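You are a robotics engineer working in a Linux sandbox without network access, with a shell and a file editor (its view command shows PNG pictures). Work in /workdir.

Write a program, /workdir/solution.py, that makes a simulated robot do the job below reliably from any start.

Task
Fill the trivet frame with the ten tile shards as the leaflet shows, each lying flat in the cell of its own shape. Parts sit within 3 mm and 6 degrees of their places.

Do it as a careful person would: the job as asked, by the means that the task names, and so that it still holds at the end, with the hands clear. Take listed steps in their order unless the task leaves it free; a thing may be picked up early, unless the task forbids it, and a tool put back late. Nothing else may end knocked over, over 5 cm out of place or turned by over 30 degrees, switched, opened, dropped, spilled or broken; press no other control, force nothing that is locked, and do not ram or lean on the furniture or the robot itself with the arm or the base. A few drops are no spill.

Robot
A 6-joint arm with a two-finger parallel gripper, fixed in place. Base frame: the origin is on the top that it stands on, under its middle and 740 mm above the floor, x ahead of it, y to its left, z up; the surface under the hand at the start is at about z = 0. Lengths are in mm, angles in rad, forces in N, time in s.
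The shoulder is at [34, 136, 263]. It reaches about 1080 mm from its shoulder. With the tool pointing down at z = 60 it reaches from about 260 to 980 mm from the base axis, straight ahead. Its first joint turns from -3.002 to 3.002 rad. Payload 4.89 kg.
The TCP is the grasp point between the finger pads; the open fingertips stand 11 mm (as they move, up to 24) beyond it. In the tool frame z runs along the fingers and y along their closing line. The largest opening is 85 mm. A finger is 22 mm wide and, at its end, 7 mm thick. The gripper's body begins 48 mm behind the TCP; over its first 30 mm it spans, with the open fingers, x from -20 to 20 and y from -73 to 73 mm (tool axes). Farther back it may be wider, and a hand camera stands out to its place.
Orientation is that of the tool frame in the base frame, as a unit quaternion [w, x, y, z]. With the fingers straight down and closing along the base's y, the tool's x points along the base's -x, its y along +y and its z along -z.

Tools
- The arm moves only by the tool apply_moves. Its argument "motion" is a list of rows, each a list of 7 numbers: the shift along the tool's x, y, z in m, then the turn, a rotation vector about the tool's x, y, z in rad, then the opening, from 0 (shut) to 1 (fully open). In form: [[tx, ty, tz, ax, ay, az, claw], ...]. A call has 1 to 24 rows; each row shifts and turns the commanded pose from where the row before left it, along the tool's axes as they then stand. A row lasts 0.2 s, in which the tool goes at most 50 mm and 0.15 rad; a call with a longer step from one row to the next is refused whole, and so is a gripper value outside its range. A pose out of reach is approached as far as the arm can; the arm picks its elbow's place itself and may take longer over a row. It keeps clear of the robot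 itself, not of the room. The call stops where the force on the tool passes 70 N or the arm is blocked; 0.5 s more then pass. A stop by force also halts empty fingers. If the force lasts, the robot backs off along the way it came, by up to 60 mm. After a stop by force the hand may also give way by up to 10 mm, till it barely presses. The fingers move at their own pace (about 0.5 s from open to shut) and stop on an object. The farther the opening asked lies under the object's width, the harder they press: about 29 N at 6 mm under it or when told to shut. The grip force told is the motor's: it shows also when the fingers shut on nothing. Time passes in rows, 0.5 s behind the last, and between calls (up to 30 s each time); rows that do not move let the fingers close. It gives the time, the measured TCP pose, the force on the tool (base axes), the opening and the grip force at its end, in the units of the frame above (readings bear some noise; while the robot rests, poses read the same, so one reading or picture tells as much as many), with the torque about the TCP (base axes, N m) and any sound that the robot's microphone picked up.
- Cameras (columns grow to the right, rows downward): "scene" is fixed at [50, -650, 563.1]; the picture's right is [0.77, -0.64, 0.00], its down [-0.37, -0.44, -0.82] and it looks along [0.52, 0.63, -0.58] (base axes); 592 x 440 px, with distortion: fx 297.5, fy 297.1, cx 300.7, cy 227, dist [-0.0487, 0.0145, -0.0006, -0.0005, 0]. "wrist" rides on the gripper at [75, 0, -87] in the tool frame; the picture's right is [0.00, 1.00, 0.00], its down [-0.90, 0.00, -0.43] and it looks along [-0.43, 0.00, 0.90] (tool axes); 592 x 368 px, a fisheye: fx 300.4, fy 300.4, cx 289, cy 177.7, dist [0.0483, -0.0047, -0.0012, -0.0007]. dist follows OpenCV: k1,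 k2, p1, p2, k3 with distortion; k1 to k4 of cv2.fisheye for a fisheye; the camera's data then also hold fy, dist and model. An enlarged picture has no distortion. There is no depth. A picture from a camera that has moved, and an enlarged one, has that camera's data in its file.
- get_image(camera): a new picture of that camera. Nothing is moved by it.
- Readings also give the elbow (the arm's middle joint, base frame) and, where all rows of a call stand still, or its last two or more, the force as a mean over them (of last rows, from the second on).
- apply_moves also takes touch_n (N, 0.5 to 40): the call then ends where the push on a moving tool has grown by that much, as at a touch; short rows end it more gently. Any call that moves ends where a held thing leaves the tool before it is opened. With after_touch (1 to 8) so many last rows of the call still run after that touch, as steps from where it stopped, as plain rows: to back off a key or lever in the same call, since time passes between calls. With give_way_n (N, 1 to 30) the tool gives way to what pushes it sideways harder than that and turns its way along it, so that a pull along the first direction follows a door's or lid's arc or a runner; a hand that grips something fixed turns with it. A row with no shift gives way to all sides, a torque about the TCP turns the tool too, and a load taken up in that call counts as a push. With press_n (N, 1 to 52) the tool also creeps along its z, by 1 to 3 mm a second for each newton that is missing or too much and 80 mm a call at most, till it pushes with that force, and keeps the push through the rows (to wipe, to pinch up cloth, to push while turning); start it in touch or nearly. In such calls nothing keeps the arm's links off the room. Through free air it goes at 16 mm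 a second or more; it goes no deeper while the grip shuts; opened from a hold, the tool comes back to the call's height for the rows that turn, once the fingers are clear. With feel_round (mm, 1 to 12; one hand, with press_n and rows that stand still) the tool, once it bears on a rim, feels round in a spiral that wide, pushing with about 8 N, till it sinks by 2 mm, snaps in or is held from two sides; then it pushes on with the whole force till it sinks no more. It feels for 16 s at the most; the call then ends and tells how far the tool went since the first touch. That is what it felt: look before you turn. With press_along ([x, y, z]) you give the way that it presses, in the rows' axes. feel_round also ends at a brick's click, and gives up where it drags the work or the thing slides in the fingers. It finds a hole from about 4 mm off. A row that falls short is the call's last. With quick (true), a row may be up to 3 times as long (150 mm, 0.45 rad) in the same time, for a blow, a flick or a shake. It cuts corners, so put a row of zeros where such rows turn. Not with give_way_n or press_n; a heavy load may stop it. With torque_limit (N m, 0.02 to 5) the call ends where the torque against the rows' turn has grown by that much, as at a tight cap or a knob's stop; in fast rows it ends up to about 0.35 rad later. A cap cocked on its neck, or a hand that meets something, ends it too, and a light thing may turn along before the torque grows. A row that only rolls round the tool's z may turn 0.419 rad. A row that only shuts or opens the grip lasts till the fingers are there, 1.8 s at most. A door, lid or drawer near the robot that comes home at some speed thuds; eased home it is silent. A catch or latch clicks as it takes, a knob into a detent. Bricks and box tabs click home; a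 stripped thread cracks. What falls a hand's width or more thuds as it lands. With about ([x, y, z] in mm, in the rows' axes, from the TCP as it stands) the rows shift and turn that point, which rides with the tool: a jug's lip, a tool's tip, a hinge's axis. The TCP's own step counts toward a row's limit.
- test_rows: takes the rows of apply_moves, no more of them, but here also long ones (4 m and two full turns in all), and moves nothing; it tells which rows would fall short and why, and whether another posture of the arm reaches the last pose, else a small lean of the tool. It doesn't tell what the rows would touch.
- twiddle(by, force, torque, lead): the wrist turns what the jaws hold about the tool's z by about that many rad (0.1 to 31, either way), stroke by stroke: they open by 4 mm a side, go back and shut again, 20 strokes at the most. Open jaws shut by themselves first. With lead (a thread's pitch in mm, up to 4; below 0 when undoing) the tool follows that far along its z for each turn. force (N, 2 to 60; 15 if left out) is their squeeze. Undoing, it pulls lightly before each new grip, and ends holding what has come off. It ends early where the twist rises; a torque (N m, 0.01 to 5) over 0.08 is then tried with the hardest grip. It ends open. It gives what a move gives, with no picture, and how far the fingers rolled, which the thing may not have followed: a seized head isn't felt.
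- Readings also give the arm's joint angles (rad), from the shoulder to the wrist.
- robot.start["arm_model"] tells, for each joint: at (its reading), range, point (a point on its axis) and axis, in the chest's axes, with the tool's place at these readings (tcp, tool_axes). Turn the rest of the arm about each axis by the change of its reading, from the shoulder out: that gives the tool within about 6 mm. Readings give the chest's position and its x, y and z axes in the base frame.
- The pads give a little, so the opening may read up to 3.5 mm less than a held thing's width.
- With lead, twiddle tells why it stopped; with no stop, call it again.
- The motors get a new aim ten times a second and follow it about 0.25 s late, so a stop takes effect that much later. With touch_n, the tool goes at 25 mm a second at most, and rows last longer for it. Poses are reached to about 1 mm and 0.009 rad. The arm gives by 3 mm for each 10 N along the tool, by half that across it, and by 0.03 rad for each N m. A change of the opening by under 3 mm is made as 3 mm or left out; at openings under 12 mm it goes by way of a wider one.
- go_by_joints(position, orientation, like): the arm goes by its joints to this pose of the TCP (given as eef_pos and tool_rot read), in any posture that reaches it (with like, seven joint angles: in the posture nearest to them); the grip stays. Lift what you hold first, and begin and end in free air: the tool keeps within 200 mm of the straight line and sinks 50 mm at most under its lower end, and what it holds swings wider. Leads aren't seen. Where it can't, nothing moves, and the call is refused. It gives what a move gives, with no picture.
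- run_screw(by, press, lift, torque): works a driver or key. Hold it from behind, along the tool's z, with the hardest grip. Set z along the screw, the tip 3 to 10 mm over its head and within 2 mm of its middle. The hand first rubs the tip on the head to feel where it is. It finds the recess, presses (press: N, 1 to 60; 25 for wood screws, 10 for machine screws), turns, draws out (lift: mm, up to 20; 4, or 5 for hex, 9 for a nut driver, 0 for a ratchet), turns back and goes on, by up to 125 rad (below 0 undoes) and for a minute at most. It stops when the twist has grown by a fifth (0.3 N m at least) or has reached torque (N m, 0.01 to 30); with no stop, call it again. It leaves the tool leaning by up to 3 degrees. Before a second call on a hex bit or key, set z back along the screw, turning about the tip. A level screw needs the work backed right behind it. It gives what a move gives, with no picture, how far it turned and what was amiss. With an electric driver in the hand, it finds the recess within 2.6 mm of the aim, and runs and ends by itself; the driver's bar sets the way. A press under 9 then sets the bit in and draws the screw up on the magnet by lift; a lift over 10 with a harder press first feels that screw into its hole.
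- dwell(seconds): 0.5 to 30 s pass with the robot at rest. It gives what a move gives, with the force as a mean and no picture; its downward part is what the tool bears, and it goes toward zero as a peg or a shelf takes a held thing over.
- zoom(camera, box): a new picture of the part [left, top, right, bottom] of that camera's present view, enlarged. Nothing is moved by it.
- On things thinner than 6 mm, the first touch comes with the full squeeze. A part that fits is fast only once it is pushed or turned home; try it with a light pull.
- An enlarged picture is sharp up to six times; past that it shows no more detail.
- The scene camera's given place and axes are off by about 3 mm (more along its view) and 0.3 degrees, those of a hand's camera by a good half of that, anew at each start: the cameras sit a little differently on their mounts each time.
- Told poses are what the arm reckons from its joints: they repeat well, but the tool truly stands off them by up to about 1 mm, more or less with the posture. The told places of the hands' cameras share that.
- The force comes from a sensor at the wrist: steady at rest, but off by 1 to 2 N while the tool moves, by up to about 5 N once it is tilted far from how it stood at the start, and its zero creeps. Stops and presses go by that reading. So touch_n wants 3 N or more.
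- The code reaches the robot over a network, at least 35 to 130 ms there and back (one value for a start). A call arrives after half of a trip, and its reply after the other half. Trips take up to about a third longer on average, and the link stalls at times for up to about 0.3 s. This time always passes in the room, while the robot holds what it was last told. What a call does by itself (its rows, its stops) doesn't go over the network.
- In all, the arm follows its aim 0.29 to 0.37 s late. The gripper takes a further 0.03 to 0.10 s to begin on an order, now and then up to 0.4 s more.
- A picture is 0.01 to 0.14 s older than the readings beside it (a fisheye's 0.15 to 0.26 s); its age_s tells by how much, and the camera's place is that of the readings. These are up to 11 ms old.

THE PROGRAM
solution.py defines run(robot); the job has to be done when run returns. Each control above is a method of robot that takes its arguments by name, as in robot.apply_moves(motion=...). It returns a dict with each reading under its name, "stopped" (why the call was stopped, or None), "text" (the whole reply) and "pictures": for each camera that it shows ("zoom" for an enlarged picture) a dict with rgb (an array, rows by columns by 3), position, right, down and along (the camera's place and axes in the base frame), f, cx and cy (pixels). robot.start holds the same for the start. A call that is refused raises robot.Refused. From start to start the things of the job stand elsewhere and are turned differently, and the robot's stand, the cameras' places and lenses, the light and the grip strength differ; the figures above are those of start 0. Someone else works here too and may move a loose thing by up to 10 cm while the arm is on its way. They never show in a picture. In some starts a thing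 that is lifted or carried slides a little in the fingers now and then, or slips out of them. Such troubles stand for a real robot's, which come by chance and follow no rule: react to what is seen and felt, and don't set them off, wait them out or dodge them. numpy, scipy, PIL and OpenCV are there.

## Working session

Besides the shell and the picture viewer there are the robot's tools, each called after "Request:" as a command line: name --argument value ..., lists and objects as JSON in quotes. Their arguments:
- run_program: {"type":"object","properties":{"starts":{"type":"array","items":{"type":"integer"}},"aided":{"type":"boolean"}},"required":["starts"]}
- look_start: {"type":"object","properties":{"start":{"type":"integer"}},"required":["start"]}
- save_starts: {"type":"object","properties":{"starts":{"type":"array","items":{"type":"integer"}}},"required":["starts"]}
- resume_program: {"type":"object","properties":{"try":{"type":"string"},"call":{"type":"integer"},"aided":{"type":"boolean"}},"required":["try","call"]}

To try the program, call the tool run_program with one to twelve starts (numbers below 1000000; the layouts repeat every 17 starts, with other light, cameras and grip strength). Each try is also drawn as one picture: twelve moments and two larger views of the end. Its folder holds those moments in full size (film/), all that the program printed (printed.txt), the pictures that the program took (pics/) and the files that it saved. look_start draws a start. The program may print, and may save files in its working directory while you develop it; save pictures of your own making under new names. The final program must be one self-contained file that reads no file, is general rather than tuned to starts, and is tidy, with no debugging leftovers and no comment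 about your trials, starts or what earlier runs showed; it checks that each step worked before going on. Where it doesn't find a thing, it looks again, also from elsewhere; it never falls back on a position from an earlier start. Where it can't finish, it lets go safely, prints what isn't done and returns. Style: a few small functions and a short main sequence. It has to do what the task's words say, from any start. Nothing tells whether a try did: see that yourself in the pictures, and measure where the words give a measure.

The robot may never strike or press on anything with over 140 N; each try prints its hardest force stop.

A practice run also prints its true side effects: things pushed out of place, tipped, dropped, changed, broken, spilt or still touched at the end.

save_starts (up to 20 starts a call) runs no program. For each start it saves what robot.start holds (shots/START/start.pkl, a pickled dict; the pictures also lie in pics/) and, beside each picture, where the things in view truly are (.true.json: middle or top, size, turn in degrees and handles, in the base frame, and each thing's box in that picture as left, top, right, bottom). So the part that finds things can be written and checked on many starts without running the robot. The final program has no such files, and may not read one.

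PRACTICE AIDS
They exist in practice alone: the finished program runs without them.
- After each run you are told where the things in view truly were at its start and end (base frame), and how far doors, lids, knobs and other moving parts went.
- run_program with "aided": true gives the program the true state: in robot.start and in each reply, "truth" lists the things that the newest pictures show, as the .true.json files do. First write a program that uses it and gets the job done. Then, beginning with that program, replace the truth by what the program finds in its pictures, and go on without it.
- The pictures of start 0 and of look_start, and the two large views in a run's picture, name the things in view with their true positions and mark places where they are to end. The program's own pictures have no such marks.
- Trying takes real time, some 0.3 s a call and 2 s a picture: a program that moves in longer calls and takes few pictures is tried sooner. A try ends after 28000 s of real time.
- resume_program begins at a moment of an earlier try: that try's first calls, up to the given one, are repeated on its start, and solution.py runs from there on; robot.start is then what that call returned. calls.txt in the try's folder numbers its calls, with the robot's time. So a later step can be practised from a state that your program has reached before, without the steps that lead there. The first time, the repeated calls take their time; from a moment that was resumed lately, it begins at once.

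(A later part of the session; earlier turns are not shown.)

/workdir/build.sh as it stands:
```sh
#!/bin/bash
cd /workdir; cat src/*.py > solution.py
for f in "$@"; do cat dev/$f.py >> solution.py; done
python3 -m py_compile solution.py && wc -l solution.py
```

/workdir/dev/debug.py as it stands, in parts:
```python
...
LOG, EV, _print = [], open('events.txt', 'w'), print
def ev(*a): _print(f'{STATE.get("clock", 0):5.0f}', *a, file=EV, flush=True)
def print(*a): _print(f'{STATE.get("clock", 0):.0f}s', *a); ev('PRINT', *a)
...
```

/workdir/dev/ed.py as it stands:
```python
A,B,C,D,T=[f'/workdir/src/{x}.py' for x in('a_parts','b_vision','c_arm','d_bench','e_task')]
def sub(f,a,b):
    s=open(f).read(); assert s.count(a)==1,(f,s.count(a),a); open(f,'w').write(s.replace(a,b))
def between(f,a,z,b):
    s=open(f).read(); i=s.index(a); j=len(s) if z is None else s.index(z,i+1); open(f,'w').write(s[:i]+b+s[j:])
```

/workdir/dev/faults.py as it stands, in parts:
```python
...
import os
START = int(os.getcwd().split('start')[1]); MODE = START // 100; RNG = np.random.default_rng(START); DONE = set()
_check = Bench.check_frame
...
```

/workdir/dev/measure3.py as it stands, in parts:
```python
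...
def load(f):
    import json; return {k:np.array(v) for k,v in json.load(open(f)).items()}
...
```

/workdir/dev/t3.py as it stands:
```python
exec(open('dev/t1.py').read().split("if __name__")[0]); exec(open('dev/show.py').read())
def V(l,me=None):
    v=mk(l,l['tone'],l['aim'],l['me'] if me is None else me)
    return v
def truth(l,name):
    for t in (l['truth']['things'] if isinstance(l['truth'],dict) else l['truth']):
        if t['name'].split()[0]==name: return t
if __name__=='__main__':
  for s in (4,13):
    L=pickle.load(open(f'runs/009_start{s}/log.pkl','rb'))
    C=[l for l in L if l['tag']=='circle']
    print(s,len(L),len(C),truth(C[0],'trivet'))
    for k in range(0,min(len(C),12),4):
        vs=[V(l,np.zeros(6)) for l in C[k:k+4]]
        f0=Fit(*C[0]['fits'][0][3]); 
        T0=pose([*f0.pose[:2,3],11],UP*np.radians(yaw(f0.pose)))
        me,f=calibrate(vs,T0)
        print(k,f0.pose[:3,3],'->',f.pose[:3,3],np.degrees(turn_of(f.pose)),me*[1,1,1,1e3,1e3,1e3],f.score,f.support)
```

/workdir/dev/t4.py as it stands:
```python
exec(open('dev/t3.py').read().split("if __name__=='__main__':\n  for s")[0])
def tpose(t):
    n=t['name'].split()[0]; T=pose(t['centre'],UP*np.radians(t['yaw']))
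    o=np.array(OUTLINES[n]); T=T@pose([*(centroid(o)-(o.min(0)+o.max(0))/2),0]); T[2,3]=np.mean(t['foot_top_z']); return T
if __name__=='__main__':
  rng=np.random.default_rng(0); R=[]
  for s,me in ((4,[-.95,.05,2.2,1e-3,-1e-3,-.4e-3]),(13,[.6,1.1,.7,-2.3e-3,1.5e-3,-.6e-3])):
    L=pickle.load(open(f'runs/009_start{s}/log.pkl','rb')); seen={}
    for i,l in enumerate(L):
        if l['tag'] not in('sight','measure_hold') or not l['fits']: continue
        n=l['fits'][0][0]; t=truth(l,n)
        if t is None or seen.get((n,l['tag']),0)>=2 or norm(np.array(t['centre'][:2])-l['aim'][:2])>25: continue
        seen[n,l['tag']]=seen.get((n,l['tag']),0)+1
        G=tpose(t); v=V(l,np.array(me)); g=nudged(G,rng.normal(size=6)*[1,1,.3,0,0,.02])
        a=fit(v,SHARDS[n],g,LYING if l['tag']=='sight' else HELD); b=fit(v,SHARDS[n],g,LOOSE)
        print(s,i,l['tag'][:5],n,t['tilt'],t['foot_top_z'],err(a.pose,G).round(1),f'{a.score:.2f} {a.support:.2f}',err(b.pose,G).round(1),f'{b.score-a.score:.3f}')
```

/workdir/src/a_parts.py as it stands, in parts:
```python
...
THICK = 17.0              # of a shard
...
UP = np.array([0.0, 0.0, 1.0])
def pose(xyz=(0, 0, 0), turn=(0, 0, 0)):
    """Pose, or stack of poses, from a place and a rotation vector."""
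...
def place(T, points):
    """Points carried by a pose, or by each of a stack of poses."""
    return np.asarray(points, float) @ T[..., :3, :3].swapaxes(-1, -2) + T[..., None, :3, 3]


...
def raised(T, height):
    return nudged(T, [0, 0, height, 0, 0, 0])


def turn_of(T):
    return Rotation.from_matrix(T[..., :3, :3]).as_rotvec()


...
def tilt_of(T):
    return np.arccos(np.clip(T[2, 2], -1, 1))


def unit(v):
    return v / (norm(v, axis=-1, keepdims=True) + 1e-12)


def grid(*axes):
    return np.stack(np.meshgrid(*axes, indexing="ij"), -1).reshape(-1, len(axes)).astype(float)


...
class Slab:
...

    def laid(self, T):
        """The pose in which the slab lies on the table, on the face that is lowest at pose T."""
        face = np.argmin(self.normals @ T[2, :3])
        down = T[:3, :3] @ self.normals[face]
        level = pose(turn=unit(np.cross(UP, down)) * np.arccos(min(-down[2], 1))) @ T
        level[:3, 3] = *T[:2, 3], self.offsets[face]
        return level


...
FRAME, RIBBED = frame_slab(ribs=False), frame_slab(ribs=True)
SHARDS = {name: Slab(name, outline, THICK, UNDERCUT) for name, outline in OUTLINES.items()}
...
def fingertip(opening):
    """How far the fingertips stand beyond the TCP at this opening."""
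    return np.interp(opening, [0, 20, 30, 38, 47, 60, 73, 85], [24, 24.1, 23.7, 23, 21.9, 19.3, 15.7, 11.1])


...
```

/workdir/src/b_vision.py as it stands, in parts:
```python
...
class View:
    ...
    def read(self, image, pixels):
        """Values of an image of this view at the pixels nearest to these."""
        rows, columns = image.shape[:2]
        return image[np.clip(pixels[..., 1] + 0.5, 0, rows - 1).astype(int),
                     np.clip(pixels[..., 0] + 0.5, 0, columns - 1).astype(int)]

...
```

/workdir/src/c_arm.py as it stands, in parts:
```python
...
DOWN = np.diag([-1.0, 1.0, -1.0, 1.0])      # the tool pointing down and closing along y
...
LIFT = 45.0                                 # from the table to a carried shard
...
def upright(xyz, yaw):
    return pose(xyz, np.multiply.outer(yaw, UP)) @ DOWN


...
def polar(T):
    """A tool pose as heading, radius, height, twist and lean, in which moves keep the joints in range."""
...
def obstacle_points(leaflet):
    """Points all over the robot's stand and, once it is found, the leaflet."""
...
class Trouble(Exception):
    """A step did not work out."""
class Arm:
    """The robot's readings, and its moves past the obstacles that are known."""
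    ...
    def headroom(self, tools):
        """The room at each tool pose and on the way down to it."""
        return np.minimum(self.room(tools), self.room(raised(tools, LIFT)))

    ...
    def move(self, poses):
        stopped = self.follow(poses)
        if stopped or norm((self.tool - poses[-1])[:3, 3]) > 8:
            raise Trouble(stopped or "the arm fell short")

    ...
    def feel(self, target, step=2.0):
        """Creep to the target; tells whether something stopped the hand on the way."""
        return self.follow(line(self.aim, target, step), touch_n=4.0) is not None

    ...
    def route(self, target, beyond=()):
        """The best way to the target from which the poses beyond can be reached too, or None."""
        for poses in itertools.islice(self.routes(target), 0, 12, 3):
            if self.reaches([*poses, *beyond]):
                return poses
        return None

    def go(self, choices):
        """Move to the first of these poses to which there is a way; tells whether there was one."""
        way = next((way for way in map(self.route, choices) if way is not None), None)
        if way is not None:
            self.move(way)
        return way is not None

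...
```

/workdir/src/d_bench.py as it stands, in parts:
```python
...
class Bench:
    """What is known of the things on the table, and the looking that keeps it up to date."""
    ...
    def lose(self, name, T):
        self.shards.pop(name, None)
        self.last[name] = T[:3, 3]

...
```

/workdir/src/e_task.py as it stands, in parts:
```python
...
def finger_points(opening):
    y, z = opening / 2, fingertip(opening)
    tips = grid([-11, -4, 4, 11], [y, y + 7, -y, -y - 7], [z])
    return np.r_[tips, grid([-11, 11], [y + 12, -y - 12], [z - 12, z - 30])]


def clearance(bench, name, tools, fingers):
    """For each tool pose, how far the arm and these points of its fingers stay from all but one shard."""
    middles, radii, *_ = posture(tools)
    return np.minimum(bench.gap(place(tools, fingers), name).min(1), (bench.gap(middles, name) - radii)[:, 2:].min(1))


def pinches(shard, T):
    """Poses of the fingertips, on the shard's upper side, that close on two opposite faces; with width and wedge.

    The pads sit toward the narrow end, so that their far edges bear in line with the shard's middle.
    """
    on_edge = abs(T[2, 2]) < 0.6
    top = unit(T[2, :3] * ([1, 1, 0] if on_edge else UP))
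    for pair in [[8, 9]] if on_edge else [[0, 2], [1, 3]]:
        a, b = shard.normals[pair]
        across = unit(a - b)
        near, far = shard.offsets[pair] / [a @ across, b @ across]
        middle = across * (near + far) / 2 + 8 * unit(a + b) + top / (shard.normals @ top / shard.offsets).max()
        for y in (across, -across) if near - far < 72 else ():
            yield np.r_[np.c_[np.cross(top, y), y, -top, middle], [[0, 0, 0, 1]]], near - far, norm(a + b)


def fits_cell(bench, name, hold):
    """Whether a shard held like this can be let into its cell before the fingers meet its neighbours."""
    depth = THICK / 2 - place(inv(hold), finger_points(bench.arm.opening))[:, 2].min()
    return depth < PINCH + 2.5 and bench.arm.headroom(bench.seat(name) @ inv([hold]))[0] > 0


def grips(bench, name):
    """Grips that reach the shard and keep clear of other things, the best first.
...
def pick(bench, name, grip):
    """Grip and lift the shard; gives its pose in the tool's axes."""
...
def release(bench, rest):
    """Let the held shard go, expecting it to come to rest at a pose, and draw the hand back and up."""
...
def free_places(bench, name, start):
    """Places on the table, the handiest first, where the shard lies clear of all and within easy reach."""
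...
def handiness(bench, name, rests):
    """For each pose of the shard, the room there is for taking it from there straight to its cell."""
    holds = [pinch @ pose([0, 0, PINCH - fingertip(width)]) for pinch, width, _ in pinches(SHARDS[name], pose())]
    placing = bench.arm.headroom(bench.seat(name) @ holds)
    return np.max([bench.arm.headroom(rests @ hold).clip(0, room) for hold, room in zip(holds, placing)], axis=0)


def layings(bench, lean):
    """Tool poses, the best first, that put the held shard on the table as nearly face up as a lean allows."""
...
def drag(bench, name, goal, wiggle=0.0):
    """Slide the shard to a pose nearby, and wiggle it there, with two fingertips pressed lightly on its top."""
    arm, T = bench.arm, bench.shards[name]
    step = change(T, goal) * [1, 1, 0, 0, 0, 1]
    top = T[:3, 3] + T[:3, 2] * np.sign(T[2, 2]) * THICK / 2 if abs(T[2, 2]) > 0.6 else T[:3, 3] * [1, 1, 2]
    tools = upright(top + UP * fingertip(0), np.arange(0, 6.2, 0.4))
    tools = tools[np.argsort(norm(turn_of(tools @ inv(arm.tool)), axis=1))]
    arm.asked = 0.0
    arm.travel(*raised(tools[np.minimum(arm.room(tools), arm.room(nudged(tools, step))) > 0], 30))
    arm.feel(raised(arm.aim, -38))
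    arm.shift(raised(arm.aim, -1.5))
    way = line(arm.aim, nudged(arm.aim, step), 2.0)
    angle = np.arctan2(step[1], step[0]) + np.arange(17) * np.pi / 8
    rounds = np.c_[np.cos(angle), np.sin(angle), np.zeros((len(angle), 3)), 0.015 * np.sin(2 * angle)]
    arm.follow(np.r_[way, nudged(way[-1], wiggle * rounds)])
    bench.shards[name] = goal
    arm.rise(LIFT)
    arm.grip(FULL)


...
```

```bash
cd /workdir && python3 - <<'E'
exec(open('dev/ed.py').read())
sub(A,'''    def laid(self, T):''','''    def extent(self, direction):
        """How far the surface is from the middle in a direction given in the slab's axes."""
        return 1 / (self.normals @ direction / self.offsets).max()

    def laid(self, T):''')
sub(T,'top / (shard.normals @ top / shard.offsets).max()','top * shard.extent(top)')
sub(T,'''    top = T[:3, 3] + T[:3, 2] * np.sign(T[2, 2]) * THICK / 2 if abs(T[2, 2]) > 0.6 else T[:3, 3] * [1, 1, 2]
    tools = upright(top + UP * fingertip(0), np.arange(0, 6.2, 0.4))''','''    tools = upright(T[:3, 3] + UP * (SHARDS[name].extent(T[2, :3]) + fingertip(0)), np.arange(0, 6.2, 0.4))''')
s=open('dev/faults.py').read()
s=s.replace("DONE = set()","DONE = set(RNG.permutation(list(SHARDS))[:{1: 3, 2: 4, 3: 4}.get(MODE, 6)]) - {'yellow'}")
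s+='''
_approach = approach
def approach(bench, name):
    grip = _approach(bench, name); arm = bench.arm
    if MODE == 4 and name not in DONE and grip:
        DONE.add(name); lean = np.radians([60, 40][len(DONE) % 2]); ev('FAULT turn', name, np.degrees(lean))
        for g in [g for g in grips(bench, name) if abs(tilt_of(g.tool @ DOWN) - lean) < 0.02][:12]:
            way = arm.route(raised(g.tool, LIFT), [g.tool])
            if way is None: continue
            arm.move(way); pick(bench, name, g); hold = bench.held[1]
            for l in np.radians([55, 50, 45]):
                T = DOWN @ pose(turn=-unit(np.cross(UP, hold[:3, 2])) * l) @ hold
                T[:3, 3] = -UP * (SHARDS[name].corners @ T[2, :3]).min()
                P = free_places(bench, name, (arm.tool @ hold)[:3, 3])[:80:4]; i, yaw = grid(np.arange(len(P)), np.arange(16) * np.pi / 8).T
                tools = pose(P[i.astype(int)], np.outer(yaw, UP)) @ T @ inv(hold)
                ok = (arm.headroom(tools) > 8) & (clearance(bench, name, tools, finger_points(arm.opening + 7)) > -2)
                tools = tools[ok][np.argsort((i / 5 + norm(turn_of(tools @ inv(arm.tool)), axis=1))[ok])]
                if arm.go(raised(tools[:20:2], LIFT)):
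                    rest = raised(arm.aim, -LIFT); arm.feel(raised(rest, 12), 5.0) or arm.feel(raised(rest, -4)); T = arm.tool @ hold
                    release(bench, T); bench.lose(name, T); raise Trouble(f'turned on purpose to {np.degrees(tilt_of(T)):.0f}')
            raise Trouble('could not turn')
    return grip
_look2, T0 = Bench.look, time.time()
def look2(self, aim, radius):
    if time.time() - T0 > 2400: raise SystemError('time cap')
    v = _look2(self, aim, radius); LOG[-1]['tag'] = sys._getframe(1).f_code.co_name; return v
Bench.look = look2
'''
open('dev/faults.py','w').write(s)
E
./build.sh debug faults; cat > dev/t16.py <<'E'
# offline check of grips/layings for face-up, on-edge and flipped shards
exec(open('dev/t4.py').read().split("if __name__=='__main__':\n  rng")[0]); exec(''.join(open(f'src/{x}.py').read() for x in('c_arm','d_bench','e_task')))
L=pickle.load(open('runs/012_start102/log.pkl','rb')); l=[x for x in L if x['tag']=='sight'][0]
b=Bench.__new__(Bench); a=b.arm=Arm.__new__(Arm); a.obstacles=obstacle_points(l['leaflet']); a.load=0; a.opening=85
T=np.eye(4); T[:3,:3]=l['R']; T[:3,3]=l['p']; a.aim=a.tool=T; b.frame=l['frame']; b.stale=False
S=dict(L[-1]['shards']); S.update(l['shards']); b.table=np.r_[place(b.frame,FRAME.corners)[:,:2],[T[:2,3] for T in S.values()]]
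for n in ('black','yellow','red','pink'):
  for turn in ([0,0,0],[np.pi,0,0],[1.57,0,0],[0,1.57,0]):
    b.shards=dict(S); b.shards[n]=SHARDS[n].laid(S[n]@pose(turn=turn)); t0=time.time(); G=grips(b,n); t1=time.time()
    if not G: print(n,turn,'no grip'); continue
    g=G[0]; hold=inv(g.tool)@b.shards[n]; b.held=n,hold; a.opening=g.width-2; out=[]
    for lean in np.radians([60,50,40,30]):
        P=layings(b,lean); out.append((len(P),round(np.degrees(tilt_of(P[0]@hold))),round(float(handiness(b,n,P[:1]@hold)[0]))) if len(P) else 0)
    print(n,turn,len(G),'lean',round(np.degrees(tilt_of(g.tool@DOWN))),'w',round(g.width),'fits',fits_cell(b,n,hold),out,f'{t1-t0:.1f}s {time.time()-t1:.1f}s')
E
python3 dev/t16.py
```

```text
1408 solution.py
black [0, 0, 0] 209 lean 10 w 33 fits False [(211, 0, 52), (211, 0, 52), (211, 0, 52), (211, 0, 52)] 0.3s 0.1s
black [3.141592653589793, 0, 0] 225 lean 60 w 33 fits False [(88, 60, 52), (178, 70, 39), (186, 80, 21), (195, 90, 0)] 0.2s 0.1s
black [1.57, 0, 0] 371 lean 10 w 17 fits False [0, 0, (180, 50, 1), (189, 60, 0)] 0.3s 0.1s
black [0, 1.57, 0] 621 lean 10 w 17 fits False [0, (158, 40, 30), (172, 50, 27), (175, 60, 21)] 0.3s 0.1s
yellow [0, 0, 0] 938 lean 0 w 37 fits True [(288, 0, 52), (288, 0, 52), (288, 0, 52), (288, 0, 52)] 0.5s 0.2s
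yellow [3.141592653589793, 0, 0] 999 lean 60 w 57 fits False [0, (130, 70, 12), (219, 80, 0), (235, 90, 0)] 0.5s 0.2s
yellow [1.57, 0, 0] 1147 lean 0 w 17 fits False [0, (193, 40, 33), (241, 50, 24), (254, 60, 13)] 0.3s 0.2s
yellow [0, 1.57, 0] 664 lean 0 w 17 fits False [0, 0, (240, 50, 19), (256, 60, 8)] 0.3s 0.2s
red [0, 0, 0] 922 lean 0 w 27 fits True [(285, 0, 52), (285, 0, 52), (285, 0, 52), (285, 0, 52)] 0.5s 0.3s
red [3.141592653589793, 0, 0] 823 lean 60 w 27 fits False [0, (133, 70, 13), (233, 80, 0), (247, 90, 0)] 0.5s 0.2s
red [1.57, 0, 0] 788 lean 0 w 17 fits False [0, 0, (186, 50, 22), (256, 60, 12)] 0.3s 0.2s
red [0, 1.57, 0] 521 lean 0 w 17 fits False [0, (140, 40, 29), (237, 50, 31), (257, 60, 21)] 0.2s 0.2s
pink [0, 0, 0] 1081 lean 0 w 35 fits True [(286, 0, 52), (286, 0, 52), (286, 0, 52), (286, 0, 52)] 0.5s 0.2s
pink [3.141592653589793, 0, 0] 1146 lean 60 w 35 fits False [0, (117, 70, 9), (218, 80, 0), (249, 90, 0)] 0.5s 0.3s
pink [1.57, 0, 0] 1028 lean 0 w 17 fits False [0, 0, (211, 50, 29), (271, 60, 19)] 0.3s 0.3s
pink [0, 1.57, 0] 678 lean 0 w 17 fits False [0, 0, (235, 50, 32), (270, 60, 20)] 0.2s 0.3s
```

Request:
run_program --starts '[34,103,110,209,326,410,417]' --aided true

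```text
start 34: the program ran to its end; ended at 568 s after 427 calls; force stops 0; side effects: none; picture: runs/013_start34/film.png
truly, at the start (base frame, mm): trivet frame middle [623.0, -119.0, 11.0], turned -41.0 degrees; red tile shard middle [784.0, -473.0, 9.0], turned 71.0 degrees; purple tile shard middle [911.0, -274.0, 9.0], turned -85.0 degrees; white tile shard middle [422.0, -173.0, 9.0], turned 137.0 degrees; green tile shard middle [568.0, 67.0, 9.0], turned 14.0 degrees; grey tile shard middle [813.0, -109.0, 9.0], turned -129.0 degrees; yellow tile shard middle [480.0, -20.0, 9.0], turned -87.0 degrees; black tile shard middle [341.0, 23.0, 9.0], turned 141.0 degrees; blue tile shard middle [618.0, -462.0, 9.0], turned -146.0 degrees; orange tile shard middle [518.0, -257.0, 9.0], turned -11.0 degrees; pink tile shard middle [744.0, -261.0, 9.0], turned 74.0 degrees; leaflet middle [835.0, 104.0, 133.0], turned -50.0 degrees
truly, at the end (base frame, mm): trivet frame middle [623.0, -119.0, 11.0], turned -41.0 degrees; red tile shard middle [616.0, -44.0, 25.0], turned -42.0 degrees; purple tile shard middle [649.0, -78.0, 25.0], turned -41.0 degrees; white tile shard middle [694.0, -110.0, 25.0], turned -41.0 degrees; green tile shard middle [669.0, -129.0, 25.0], turned -41.0 degrees; grey tile shard middle [580.0, -76.0, 25.0], turned -42.0 degrees; yellow tile shard middle [609.0, -104.0, 25.0], turned -41.0 degrees; black tile shard middle [644.0, -152.0, 25.0], turned -42.0 degrees; blue tile shard middle [555.0, -126.0, 25.0], turned -42.0 degrees; orange tile shard middle [600.0, -166.0, 25.0], turned -42.0 degrees; pink tile shard middle [629.0, -193.0, 25.0], turned -41.0 degrees; leaflet middle [835.0, 104.0, 133.0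], turned -50.0 degrees
568s All ten shards lie in their cells.

start 103: the program ran to its end; ended at 776 s after 600 calls; force stops 0; side effects: none; picture: runs/013_start103/film.png
truly, at the start (base frame, mm): trivet frame middle [380.0, -477.0, 11.0], turned -180.0 degrees; red tile shard middle [344.0, -738.0, 9.0], turned -122.0 degrees; purple tile shard middle [194.0, -861.0, 9.0], turned -124.0 degrees; white tile shard middle [39.0, -273.0, 9.0], turned 127.0 degrees; green tile shard middle [496.0, -170.0, 9.0], turned -127.0 degrees; grey tile shard middle [247.0, -639.0, 9.0], turned 16.0 degrees; yellow tile shard middle [432.0, -329.0, 9.0], turned 61.0 degrees; black tile shard middle [73.0, -478.0, 9.0], turned 173.0 degrees; blue tile shard middle [158.0, -725.0, 9.0], turned 115.0 degrees; orange tile shard middle [267.0, -163.0, 9.0], turned 131.0 degrees; pink tile shard middle [239.0, -537.0, 9.0], turned 115.0 degrees
truly, at the end (base frame, mm): trivet frame middle [377.0, -477.0, 11.0], turned -179.0 degrees; red tile shard middle [432.0, -528.0, 25.0], turned -179.0 degrees; purple tile shard middle [386.0, -525.0, 25.0], turned -179.0 degrees; white tile shard middle [330.0, -530.0, 25.0], turned -179.0 degrees; green tile shard middle [338.0, -501.0, 25.0], turned -179.0 degrees; grey tile shard middle [438.0, -479.0, 25.0], turned -179.0 degrees; yellow tile shard middle [396.0, -478.0, 25.0], turned -179.0 degrees; black tile shard middle [340.0, -467.0, 25.0], turned -180.0 degrees; blue tile shard middle [422.0, -426.0, 25.0], turned -179.0 degrees; orange tile shard middle [363.0, -426.0, 25.0], turned -178.0 degrees; pink tile shard middle [323.0, -426.0, 25.0], turned -179.0 degrees; leaflet middle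 [611.0, -505.0, 133.0], turned -86.0 degrees
385s yellow shard: the fingers did not close on it
776s All ten shards lie in their cells.

start 110: the program crashed; ended at 282 s after 280 calls; force stops 0; side effects: none; picture: runs/013_start110/film.png
truly, at the start (base frame, mm): trivet frame middle [355.0, -585.0, 11.0], turned -6.0 degrees; red tile shard middle [147.0, -529.0, 9.0], turned -102.0 degrees; purple tile shard middle [320.0, -896.0, 9.0], turned -33.0 degrees; white tile shard middle [149.0, -257.0, 9.0], turned 167.0 degrees; green tile shard middle [528.0, -303.0, 9.0], turned 114.0 degrees; grey tile shard middle [113.0, -632.0, 9.0], turned -2.0 degrees; yellow tile shard middle [312.0, -365.0, 9.0], turned -33.0 degrees; black tile shard middle [428.0, -406.0, 9.0], turned 88.0 degrees; blue tile shard middle [364.0, -759.0, 9.0], turned 73.0 degrees; orange tile shard middle [520.0, -436.0, 9.0], turned -84.0 degrees; pink tile shard middle [201.0, -755.0, 9.0], turned -12.0 degrees
truly, at the end (base frame, mm): trivet frame middle [355.0, -585.0, 11.0], turned -6.0 degrees; red tile shard middle [147.0, -529.0, 9.0], turned -102.0 degrees; purple tile shard middle [320.0, -896.0, 9.0], turned -33.0 degrees; white tile shard middle [149.0, -257.0, 9.0], turned 167.0 degrees; green tile shard middle [528.0, -303.0, 9.0], turned 114.0 degrees; grey tile shard middle [113.0, -632.0, 9.0], turned -2.0 degrees; yellow tile shard middle [312.0, -365.0, 9.0], turned -33.0 degrees; black tile shard middle [428.0, -406.0, 9.0], turned 88.0 degrees; blue tile shard middle [364.0, -759.0, 9.0], turned 73.0 degrees; orange tile shard middle [520.0, -436.0, 9.0], turned -84.0 degrees; pink tile shard middle [201.0, -755.0, 9.0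], turned -12.0 degrees
the arm fell short
87s red shard: the arm fell short
91s red shard: the arm fell short
95s red shard: the arm fell short
99s red shard: the arm fell short
103s red shard: the arm fell short
107s red shard: the arm fell short
111s red shard: the arm fell short
115s black shard: the arm fell short
119s black shard: the arm fell short
123s black shard: the arm fell short
127s black shard: the arm fell short
131s black shard: the arm fell short
135s black shard: the arm fell short
139s black shard: the arm fell short
143s yellow shard: the arm fell short
147s yellow shard: the arm fell short
151s yellow shard: the arm fell short
155s yellow shard: the arm fell short
159s yellow shard: the arm fell short
163s yellow shard: the arm fell short
167s yellow shard: the arm fell short
171s grey shard: the arm fell short
175s grey shard: the arm fell short
179s grey shard: the arm fell short
183s grey shard: the arm fell short
187s grey shard: the arm fell short
191s grey shard: the arm fell short
195s grey shard: the arm fell short
199s pink shard: the arm fell short
203s pink shard: the arm fell short
207s pink shard: the arm fell short
211s pink shard: the arm fell short
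215s pink shard: the arm fell short
219s pink shard: the arm fell short
223s pink shard: the arm fell short
227s orange shard: the arm fell short
231s orange shard: the arm fell short
235s orange shard: the arm fell short
239s orange shard: the arm fell short
244s orange shard: the arm fell short
248s orange shard: the arm fell short
252s orange shard: the arm fell short
256s blue shard: the arm fell short
260s blue shard: the arm fell short
264s blue shard: the arm fell short
268s blue shard: the arm fell short
272s blue shard: the arm fell short
276s blue shard: the arm fell short
280s blue shard: the arm fell short
Traceback (most recent call last):
  File "solution.py", line 1354, in run
    try: _run(robot)
         ~~~~^^^^^^^
  File "solution.py", line 1291, in run
    amiss = bench.inspect()
  File "solution.py", line 1006, in inspect
    views = self.measure_frame(self.frame)
  File "solution.py", line 873, in measure_frame
    views = self.circle(rough[:3, 3], FRAME.radius + 15, (170, 85))
                        ~~~~~^^^^^^^
TypeError: 'NoneType' object is not subscriptable

start 209: the program crashed; ended at 2100 s after 1580 calls; force stops 0; side effects: none; picture: runs/013_start209/film.png
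truly, at the start (base frame, mm): trivet frame middle [453.0, -200.0, 11.0], turned -177.0 degrees; red tile shard middle [275.0, -323.0, 9.0], turned 14.0 degrees; purple tile shard middle [153.0, -276.0, 9.0], turned -125.0 degrees; white tile shard middle [714.0, -158.0, 9.0], turned 138.0 degrees; green tile shard middle [665.0, -438.0, 9.0], turned -1.0 degrees; grey tile shard middle [242.0, -146.0, 9.0], turned 66.0 degrees; yellow tile shard middle [508.0, -353.0, 9.0], turned 111.0 degrees; black tile shard middle [400.0, -363.0, 9.0], turned -100.0 degrees; blue tile shard middle [293.0, -241.0, 9.0], turned -8.0 degrees; orange tile shard middle [427.0, -18.0, 9.0], turned 23.0 degrees; pink tile shard middle [342.0, 11.0, 9.0], turned 80.0 degrees
truly, at the end (base frame, mm): trivet frame middle [453.0, -200.0, 11.0], turned -177.0 degrees; red tile shard middle [511.0, -250.0, 25.0], turned -178.0 degrees; purple tile shard middle [464.0, -248.0, 25.0], turned -177.0 degrees; white tile shard middle [410.0, -315.0, 10.0], turned 160.0 degrees; green tile shard middle [414.0, -225.0, 25.0], turned -177.0 degrees; grey tile shard middle [513.0, -201.0, 25.0], turned -177.0 degrees; yellow tile shard middle [474.0, -200.0, 25.0], turned -178.0 degrees; black tile shard middle [416.0, -191.0, 25.0], turned -177.0 degrees; blue tile shard middle [497.0, -149.0, 25.0], turned -177.0 degrees; orange tile shard middle [438.0, -150.0, 25.0], turned -178.0 degrees; pink tile shard middle [398.0, -151.0, 25.0], turned -177.0 degrees; leaflet middle [366.0, -566.0, 133.0], turned 179.0 degrees
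91s white shard: dropped on purpose
330s white shard: it is not to be seen
601s white shard: it is not to be seen
816s white shard: it is not to be seen
1025s white shard: it is not to be seen
1234s white shard: it is not to be seen
1441s white shard: it is not to be seen
1492s purple shard: dropped on purpose
1613s black shard: dropped on purpose
1701s yellow shard: dropped on purpose
1788s grey shard: dropped on purpose
1906s pink shard: dropped on purpose
2002s orange shard: dropped on purpose
Traceback (most recent call last):
  File "solution.py", line 1354, in run
    try: _run(robot)
         ~~~~^^^^^^^
  File "solution.py", line 1291, in run
    amiss = bench.inspect()
  File "solution.py", line 1006, in inspect
    views = self.measure_frame(self.frame)
  File "solution.py", line 873, in measure_frame
    views = self.circle(rough[:3, 3], FRAME.radius + 15, (170, 85))
  File "solution.py", line 836, in circle
    views.append(self.look(top, radius))
                 ~~~~~~~~~^^^^^^^^^^^^^
  File "solution.py", line 1406, in look2
    if time.time() - T0 > 2400: raise SystemError('time cap')
                                ^^^^^^^^^^^^^^^^^^^^^^^^^^^^^
SystemError: time cap

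start 326: the program ran to its end; ended at 909 s after 708 calls; force stops 0; side effects: none; picture: runs/013_start326/film.png
truly, at the start (base frame, mm): trivet frame middle [415.0, -260.0, 11.0], turned -176.0 degrees; red tile shard middle [437.0, -402.0, 9.0], turned -77.0 degrees; purple tile shard middle [325.0, -449.0, 9.0], turned -128.0 degrees; white tile shard middle [446.0, -61.0, 9.0], turned -57.0 degrees; green tile shard middle [585.0, -274.0, 9.0], turned -70.0 degrees; grey tile shard middle [305.0, -105.0, 9.0], turned 11.0 degrees; yellow tile shard middle [630.0, -414.0, 9.0], turned -11.0 degrees; black tile shard middle [530.0, -461.0, 9.0], turned -142.0 degrees; blue tile shard middle [545.0, -96.0, 9.0], turned 33.0 degrees; orange tile shard middle [781.0, -309.0, 9.0], turned 145.0 degrees; pink tile shard middle [194.0, -383.0, 9.0], turned 33.0 degrees; leaflet middle [454.0, -626.0, 133.0], turned -179.0 degrees
truly, at the end (base frame, mm): trivet frame middle [415.0, -260.0, 11.0], turned -176.0 degrees; red tile shard middle [474.0, -309.0, 25.0], turned -175.0 degrees; purple tile shard middle [426.0, -308.0, 25.0], turned -175.0 degrees; white tile shard middle [370.0, -316.0, 25.0], turned -175.0 degrees; green tile shard middle [376.0, -286.0, 25.0], turned -176.0 degrees; grey tile shard middle [476.0, -259.0, 25.0], turned -176.0 degrees; yellow tile shard middle [435.0, -261.0, 25.0], turned -175.0 degrees; black tile shard middle [377.0, -252.0, 25.0], turned -176.0 degrees; blue tile shard middle [457.0, -207.0, 25.0], turned -176.0 degrees; orange tile shard middle [398.0, -211.0, 25.0], turned -176.0 degrees; pink tile shard middle [358.0, -212.0, 25.0], turned -175.0 degrees; leaflet middle [454.0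, -626.0, 133.0], turned -179.0 degrees
60s green shard: dropped on purpose
156s white shard: the fingers did not close on it
236s purple shard: dropped on purpose
323s black shard: stopped in row 4: the held thing left the tool
361s black shard: dropped on purpose
450s yellow shard: stopped in row 4: the held thing left the tool
495s yellow shard: dropped on purpose
676s pink shard: dropped on purpose
771s orange shard: dropped on purpose
812s orange shard: stopped in row 4: the held thing left the tool
909s All ten shards lie in their cells.

start 410: the program ran to its end; ended at 747 s after 577 calls; force stops 0; side effects: none; picture: runs/013_start410/film.png
truly, at the start (base frame, mm): trivet frame middle [464.0, -293.0, 11.0], turned 179.0 degrees; red tile shard middle [389.0, -137.0, 9.0], turned -177.0 degrees; purple tile shard middle [581.0, -488.0, 9.0], turned -19.0 degrees; white tile shard middle [644.0, -235.0, 9.0], turned -25.0 degrees; green tile shard middle [803.0, -312.0, 9.0], turned -106.0 degrees; grey tile shard middle [377.0, -472.0, 9.0], turned 110.0 degrees; yellow tile shard middle [511.0, -133.0, 9.0], turned 173.0 degrees; black tile shard middle [650.0, -333.0, 9.0], turned -167.0 degrees; blue tile shard middle [257.0, -307.0, 9.0], turned 24.0 degrees; orange tile shard middle [754.0, -459.0, 9.0], turned -108.0 degrees; pink tile shard middle [112.0, -280.0, 9.0], turned 32.0 degrees
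truly, at the end (base frame, mm): trivet frame middle [464.0, -293.0, 11.0], turned 179.0 degrees; red tile shard middle [518.0, -348.0, 25.0], turned 179.0 degrees; purple tile shard middle [471.0, -342.0, 25.0], turned 179.0 degrees; white tile shard middle [415.0, -346.0, 25.0], turned 179.0 degrees; green tile shard middle [424.0, -316.0, 25.0], turned 179.0 degrees; grey tile shard middle [525.0, -298.0, 25.0], turned 179.0 degrees; yellow tile shard middle [484.0, -295.0, 25.0], turned 180.0 degrees; black tile shard middle [428.0, -283.0, 25.0], turned 179.0 degrees; blue tile shard middle [510.0, -245.0, 25.0], turned 179.0 degrees; orange tile shard middle [452.0, -242.0, 25.0], turned 179.0 degrees; pink tile shard middle [412.0, -241.0, 25.0], turned 179.0 degrees; leaflet middle [501.0, -653.0, 133.0], turned -179.0 degrees
71s green shard: turned on purpose to 94
176s white shard: turned on purpose to 104
387s yellow shard: turned on purpose to 94
615s blue shard: turned on purpose to 110
746s All ten shards lie in their cells.

start 417: the program ran to its end; ended at 888 s after 652 calls; force stops 0; side effects: none; picture: runs/013_start417/film.png
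truly, at the start (base frame, mm): trivet frame middle [623.0, -140.0, 11.0], turned 118.0 degrees; red tile shard middle [459.0, -458.0, 9.0], turned 73.0 degrees; purple tile shard middle [78.0, -427.0, 9.0], turned 19.0 degrees; white tile shard middle [803.0, -456.0, 9.0], turned 67.0 degrees; green tile shard middle [629.0, -512.0, 9.0], turned -4.0 degrees; grey tile shard middle [291.0, -261.0, 9.0], turned -91.0 degrees; yellow tile shard middle [422.0, -354.0, 9.0], turned 169.0 degrees; black tile shard middle [603.0, -403.0, 9.0], turned 51.0 degrees; blue tile shard middle [208.0, -395.0, 9.0], turned -37.0 degrees; orange tile shard middle [711.0, -326.0, 9.0], turned -159.0 degrees; pink tile shard middle [454.0, -204.0, 9.0], turned -154.0 degrees
truly, at the end (base frame, mm): trivet frame middle [623.0, -140.0, 11.0], turned 118.0 degrees; red tile shard middle [601.0, -213.0, 25.0], turned 118.0 degrees; purple tile shard middle [584.0, -170.0, 25.0], turned 118.0 degrees; white tile shard middle [553.0, -122.0, 25.0], turned 117.0 degrees; green tile shard middle [583.0, -114.0, 25.0], turned 118.0 degrees; grey tile shard middle [648.0, -195.0, 25.0], turned 118.0 degrees; yellow tile shard middle [631.0, -159.0, 25.0], turned 118.0 degrees; black tile shard middle [616.0, -103.0, 25.0], turned 118.0 degrees; blue tile shard middle [687.0, -157.0, 25.0], turned 118.0 degrees; orange tile shard middle [662.0, -105.0, 25.0], turned 117.0 degrees; pink tile shard middle [644.0, -69.0, 25.0], turned 118.0 degrees
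104s white shard: turned on purpose to 96
393s yellow shard: turned on purpose to 114
523s grey shard: it cannot be made out in the fingers
613s orange shard: turned on purpose to 90
757s blue shard: turned on purpose to 110
887s All ten shards lie in their cells.
```

```bash
cd /workdir; head -8 runs/013_start110/events.txt | cut -c1-200; head -30 runs/013_start110/calls.txt | tr '\n' ';'; echo; python3 - <<'E'
import pickle,glob
for s in (8,25,110):
    for f in glob.glob(f'/workdir/shots/{s}/start.pkl'):
        d=pickle.load(open(f,'rb')); print(s,{k:d[k] for k in d if k in('eef_pos','tool_rot','joint angles','elbow')})
E
grep -n -A14 "FAULT drop white" runs/013_start209/events.txt | cut -c1-180
```

```text
    0 survey [-186.2 -753.5  249.2] 85.2
    3 PRINT green shard: the arm fell short
    3 recover [-186.1 -753.6  330.9] 85.2
    5 survey [-186.1 -753.6  330.8] 85.2
    7 PRINT green shard: the arm fell short
    7 recover [-186.3 -753.1  331.9] 85.2
    9 survey [-186.3 -753.1  331.8] 85.2
   11 PRINT green shard: the arm fell short
1 0.9 s apply_moves;2 2.7 s apply_moves;3 3.9 s apply_moves;4 4.8 s apply_moves;5 5.8 s apply_moves;6 6.7 s apply_moves;7 7.9 s apply_moves;8 8.8 s apply_moves;9 9.8 s apply_moves;10 10.7 s apply_moves;11 11.9 s apply_moves;12 12.8 s apply_moves;13 13.8 s apply_moves;14 14.7 s apply_moves;15 15.9 s apply_moves;16 16.8 s apply_moves;17 17.8 s apply_moves;18 18.7 s apply_moves;19 19.9 s apply_moves;20 20.8 s apply_moves;21 21.8 s apply_moves;22 22.7 s apply_moves;23 23.9 s apply_moves;24 24.8 s apply_moves;25 25.8 s apply_moves;26 26.7 s apply_moves;27 27.9 s apply_moves;28 28.8 s apply_moves;29 29.8 s apply_moves;30 30.8 s apply_moves;
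8 {'eef_pos': [351.5, -492.8, 309.9], 'tool_rot': [0.001, 0.0, 1.0, 0.0], 'joint angles': [-1.272, 0.204, 0.0, 1.7, 1.904, 1.571, -1.272], 'elbow': [91.9, -79.9, 678.9]}
25 {'eef_pos': [45.5, -567.9, 305.0], 'tool_rot': [0.0, 0.001, 1.0, 0.0], 'joint angles': [-1.834, 0.197, 0.0, 1.719, 1.916, 1.571, -1.833], 'elbow': [44.9, -82.0, 679.9]}
16:   91 FAULT drop white [ 414.  -259.    77.9] -11
17-   91 PRINT white shard: dropped on purpose
18-   91 recover [ 414.  -259.    77.9] 36.4
19-   94 seek white [ 414.2 -259.1   85. ] 85.1
20-   96 examine white [ 405.6 -258.   220.2] 85.1
21-  111   #21 <genexpr> white [ 409.  -288.6    8.5] yaw 2.8 tilt 0.0 d [ -2.3   7.4 -11.5] [-0.  -0.   2.8] near 0.20 far 0.25 sup 0.31  T141[-8, 41]
22-  111   #21 <genexpr> white [ 413.1 -306.4   24.1] yaw -21.5 tilt 72.3 d [ 0.9 -0.4  5.5] [-3.6 -4.   0.2] near 0.15 far 0.25 sup 0.40 LOOSE T141[-8, 41]
23-  111   #21 <genexpr> white [ 418.6 -296.6   13.4] yaw -25.4 tilt 90.0 d [  5.5  -2.2 -10. ] [ -6.1 -25.3  -1.8] near 0.21 far 0.27 sup 0.33  T141[-8, 41]
24-  111 examine white [ 411.3 -296.3  114.5] 85.1
25-  134   #26 <genexpr> white [ 459.7 -260.2    8.5] yaw 14.5 tilt 0.0 d [ -3.7  -4.2 -11.5] [-0.   0.  14.5] near 0.25 far 0.25 sup 0.42  T141[-8, 41]
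26-  134   #26 <genexpr> white [ 497.8 -254.8    8.5] yaw -179.5 tilt 0.0 d [ 5.4 -0.8 -4.6] [-7.1 -0.5 -1.4] near 0.23 far 0.25 sup 0.42  T141[-8, 41]
27-  134   #26 <genexpr> white [ 494.  -254.2    8.5] yaw -179.7 tilt 0.0 d [  4.7  -0.6 -13.7] [-4.3 -2.9 -1. ] near 0.22 far 0.26 sup 0.44  T141[-8, 41]
28-  134 examine white [ 463.7 -256.   114.8] 85.1
29-  157   #31 <genexpr> white [ 386.9 -189.     8.5] yaw -0.8 tilt 0.0 d [ -8.4  -1.  -11.5] [ 0.  -0.  -0.8] near 0.19 far 0.22 sup 0.34  T141[-8, 41]
30-  157   #31 <genexpr> white [ 405.3 -188.7    8.5] yaw -169.0 tilt 0.0 d [ 0.2  2.8 -8.1] [-15.   -0.   -0.7] near 0.20 far 0.24 sup 0.36  T141[-8, 41]
```

View /workdir/runs/013_start110/film.png

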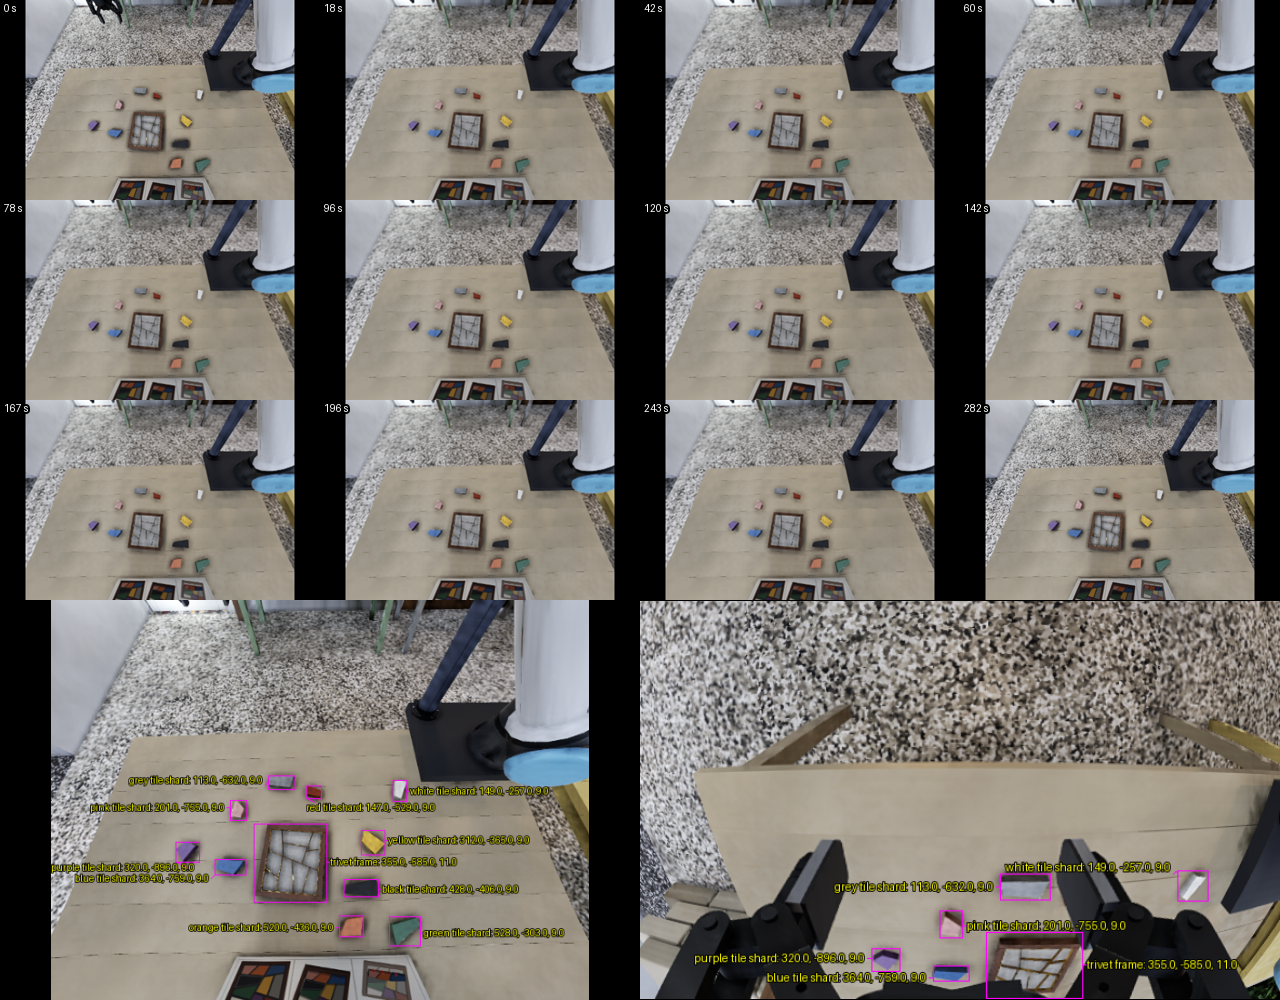

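Request:
save_starts --starts '[110,127,144,161,103,120,137,154,171,188,140,141,142,143,145,146,147,148,149,150]'

```text
shots/110: start.pkl, pics/000_scene.true.json, pics/000_wrist.true.json
shots/127: start.pkl, pics/000_scene.true.json, pics/000_wrist.true.json
shots/144: start.pkl, pics/000_scene.true.json, pics/000_wrist.true.json
shots/161: start.pkl, pics/000_scene.true.json, pics/000_wrist.true.json
shots/103: start.pkl, pics/000_scene.true.json, pics/000_wrist.true.json
shots/120: start.pkl, pics/000_scene.true.json, pics/000_wrist.true.json
shots/137: start.pkl, pics/000_scene.true.json, pics/000_wrist.true.json
shots/154: start.pkl, pics/000_scene.true.json, pics/000_wrist.true.json
shots/171: start.pkl, pics/000_scene.true.json, pics/000_wrist.true.json
shots/188: start.pkl, pics/000_scene.true.json, pics/000_wrist.true.json
shots/140: start.pkl, pics/000_scene.true.json, pics/000_wrist.true.json
shots/141: start.pkl, pics/000_scene.true.json, pics/000_wrist.true.json
shots/142: start.pkl, pics/000_scene.true.json, pics/000_wrist.true.json
shots/143: start.pkl, pics/000_scene.true.json, pics/000_wrist.true.json
shots/145: start.pkl, pics/000_scene.true.json, pics/000_wrist.true.json
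shots/146: start.pkl, pics/000_scene.true.json, pics/000_wrist.true.json
shots/147: start.pkl, pics/000_scene.true.json, pics/000_wrist.true.json
shots/148: start.pkl, pics/000_scene.true.json, pics/000_wrist.true.json
shots/149: start.pkl, pics/000_scene.true.json, pics/000_wrist.true.json
shots/150: start.pkl, pics/000_scene.true.json, pics/000_wrist.true.json
```

```bash
cd /workdir && python3 - <<'E'
import pickle,glob,numpy as np
exec(''.join(open(f'src/{x}.py').read() for x in('a_parts','b_vision','c_arm')))
np.set_printoptions(precision=2,suppress=True,linewidth=170)
for s in sorted(int(f.split('/')[1]) for f in glob.glob('shots/*/start.pkl')):
    d=pickle.load(open(f'shots/{s}/start.pkl','rb')); w,*xyz=d['tool_rot']; T=pose(d['eef_pos'],Rotation.from_quat([*xyz,w]).as_rotvec())
    if s>33 or s%6==0: print(s,s%17,np.round(d['eef_pos']),polar(T),np.array(d['joint angles']),np.round(d['elbow']))
print(d['arm_model'])
E
```

```text
0 0 [581. 236. 304.] [  0.43 572.27 303.8   -0.43   0.    -0.  ] [0.19 0.21 0.   1.71 1.92 1.57 0.19] [145.  23. 679.]
6 6 [482. -31. 262.] [ -0.07 423.21 262.5    0.07   0.     0.  ] [-0.4  -0.11  0.    2.16  2.05  1.57 -0.39] [ 21.  24. 686.]
12 12 [ 454. -261.  330.] [ -0.59 472.72 330.2    0.59   0.    -0.  ] [-0.87 -0.05  0.    1.92  1.87  1.57 -0.87] [ 52.  21. 688.]
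18 1 [ 367. -296.  319.] [ -0.77 426.25 318.7    0.77  -0.     0.  ] [-1.09 -0.16  0.    2.05  1.89  1.57 -1.09] [ 35.  63. 683.]
24 7 [456.  76. 261.] [  0.19 403.81 260.6   -0.19  -0.    -0.  ] [-0.15 -0.16  0.    2.21  2.05  1.57 -0.15] [ -6.  17. 683.]
30 13 [560.  79. 266.] [  0.16 505.69 265.5   -0.16   0.     0.  ] [-0.11  0.09  0.    1.95  2.04  1.57 -0.11] [100.   3. 686.]
35 1 [ 469. -355.  275.] [ -0.72 541.99 275.1    0.72   0.    -0.  ] [-0.96  0.16  0.    1.84  2.01  1.57 -0.97] [105. -53. 682.]
43 9 [ 507. -359.  309.] [ -0.68 572.88 309.4    0.68   0.    -0.  ] [-0.91  0.2   0.    1.7   1.9   1.57 -0.91] [118. -64. 679.]
52 1 [ 167. -562.  272.] [ -1.38 572.41 271.6    1.38   0.    -0.  ] [-1.62  0.24  0.    1.76  2.    1.57 -1.62] [  62. -100.  676.]
103 1 [ -39. -559.  327.] [ -1.75 567.9  327.1    1.75  -0.     0.  ] [-1.98  0.18  0.    1.68  1.86  1.57 -1.98] [ 36. -73. 681.]
110 8 [-186. -754.  249.] [ -1.89 792.7  249.2    1.89   0.     0.  ] [-2.06  0.77  0.    0.99  1.77  1.57 -2.06] [ -72. -265.  568.]
120 1 [ 326. -497.  283.] [ -1.08 563.65 283.4    1.08  -0.    -0.  ] [-1.32  0.21  0.    1.77  1.97  1.57 -1.32] [ 88. -82. 679.]
127 8 [ 388. -348.  301.] [ -0.81 478.56 301.4    0.81   0.    -0.  ] [-1.1  -0.01  0.    1.96  1.95  1.57 -1.1 ] [ 64.   8. 688.]
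137 1 [ 369. -413.  248.] [ -0.93 515.78 248.1    0.93   0.    -0.  ] [-1.19  0.14  0.    1.95  2.09  1.57 -1.19] [ 88. -51. 684.]
140 4 [593. 169. 343.] [  0.31 559.08 343.1   -0.31   0.     0.  ] [0.07 0.15 0.   1.67 1.82 1.57 0.07] [123.  11. 683.]
141 5 [ 388. -276.  344.] [ -0.7 428.7 344.2   0.7  -0.   -0. ] [-1.02 -0.17  0.    1.99  1.82  1.57 -1.02] [ 27.  66. 682.]
142 6 [ 462. -253.  248.] [ -0.56 475.1  247.7    0.56   0.    -0.  ] [-0.85  0.04  0.    2.06  2.1   1.57 -0.85] [ 77.  -8. 688.]
143 7 [ 469. -214.  280.] [ -0.48 461.56 280.4    0.48  -0.     0.  ] [-0.78 -0.03  0.    2.04  2.    1.57 -0.78] [ 55.  14. 688.]
144 8 [ 602. -187.  246.] [ -0.33 573.57 246.1    0.33  -0.    -0.  ] [-0.57  0.27  0.    1.8   2.06  1.57 -0.57] [158. -54. 673.]
145 9 [460. -33. 279.] [ -0.08 401.65 279.1    0.08   0.    -0.  ] [-0.42 -0.19  0.    2.18  1.99  1.57 -0.42] [ -9.  39. 681.]
146 10 [ 354. -382.  350.] [ -0.91 481.95 350.5    0.91   0.     0.  ] [-1.2  -0.04  0.    1.85  1.81  1.57 -1.2 ] [ 60.  18. 688.]
147 11 [ 225. -465.  348.] [ -1.23 493.02 347.6    1.23   0.    -0.  ] [-1.51 -0.01  0.    1.84  1.82  1.57 -1.51] [ 67.   5. 688.]
148 12 [ 316. -482.  344.] [ -1.08 546.04 344.3    1.08   0.    -0.  ] [-1.33  0.12  0.    1.71  1.82  1.57 -1.33] [ 79. -47. 685.]
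149 13 [ 552. -128.  344.] [ -0.26 508.67 344.     0.25   0.    -0.  ] [-0.52  0.03  0.    1.8   1.83  1.57 -0.52] [ 74.   0. 688.]
150 14 [ 279. -539.  277.] [ -1.18 582.11 276.8    1.18   0.    -0.  ] [-1.42  0.25  0.    1.72  1.98  1.57 -1.42] [  83. -104.  674.]
154 1 [ 278. -468.  350.] [ -1.13 515.92 350.3    1.13   0.    -0.  ] [-1.4   0.04  0.    1.77  1.82  1.57 -1.4 ] [ 70. -16. 688.]
161 8 [ 201. -472.  262.] [ -1.28 492.73 261.7    1.28  -0.    -0.  ] [-1.55  0.07  0.    1.99  2.06  1.57 -1.56] [ 67. -27. 687.]
171 1 [ 418. -354.  289.] [ -0.78 503.68 289.4    0.78   0.    -0.  ] [-1.05  0.06  0.    1.92  1.98  1.57 -1.05] [ 79. -19. 687.]
188 1 [ 530. -133.  291.] [ -0.28 488.37 290.7    0.28   0.    -0.  ] [-0.55  0.02  0.    1.96  1.98  1.57 -0.55] [ 72.   1. 688.]
{'at': [-0.55344, 0.02234, 0.0, 1.95651, 1.9799, 1.57027, -0.55275], 'range': [[-2.96706, 2.96706], [-1.65806, 1.95477], [0.0, 0.0], [0.03491, 2.86234], [-1.15192, 4.76475], [-2.96706, 2.96706], [-3.05433, 3.05433]], 'point': [[60.0, 0.0, 0.0], [132.5, 117.4, 0.0], [132.5, 117.4, 0.0], [71.7, 1.0, 424.9], [377.9, -188.1, 269.4], [444.6, -80.1, 269.4], [529.8, -132.7, 169.5]], 'axis': [[0.0, 0.0, 1.0], [0.5256, 0.8508, 0.0], [0.0, 0.0, 0.0], [0.5256, 0.8508, 0.0], [-0.5256, -0.8508, 0.0], [-0.8508, 0.5256, -0.0011], [0.0012, -0.0002, -1.0]], 'slides': [False, False, False, False, False, False, False], 'tcp': [530.0, -132.7, 27.5], 'tool_axes': [[-1.0, 0.0007, -0.0012], [0.0007, 1.0, -0.0002], [0.0012, -0.0002, -1.0]]}
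```

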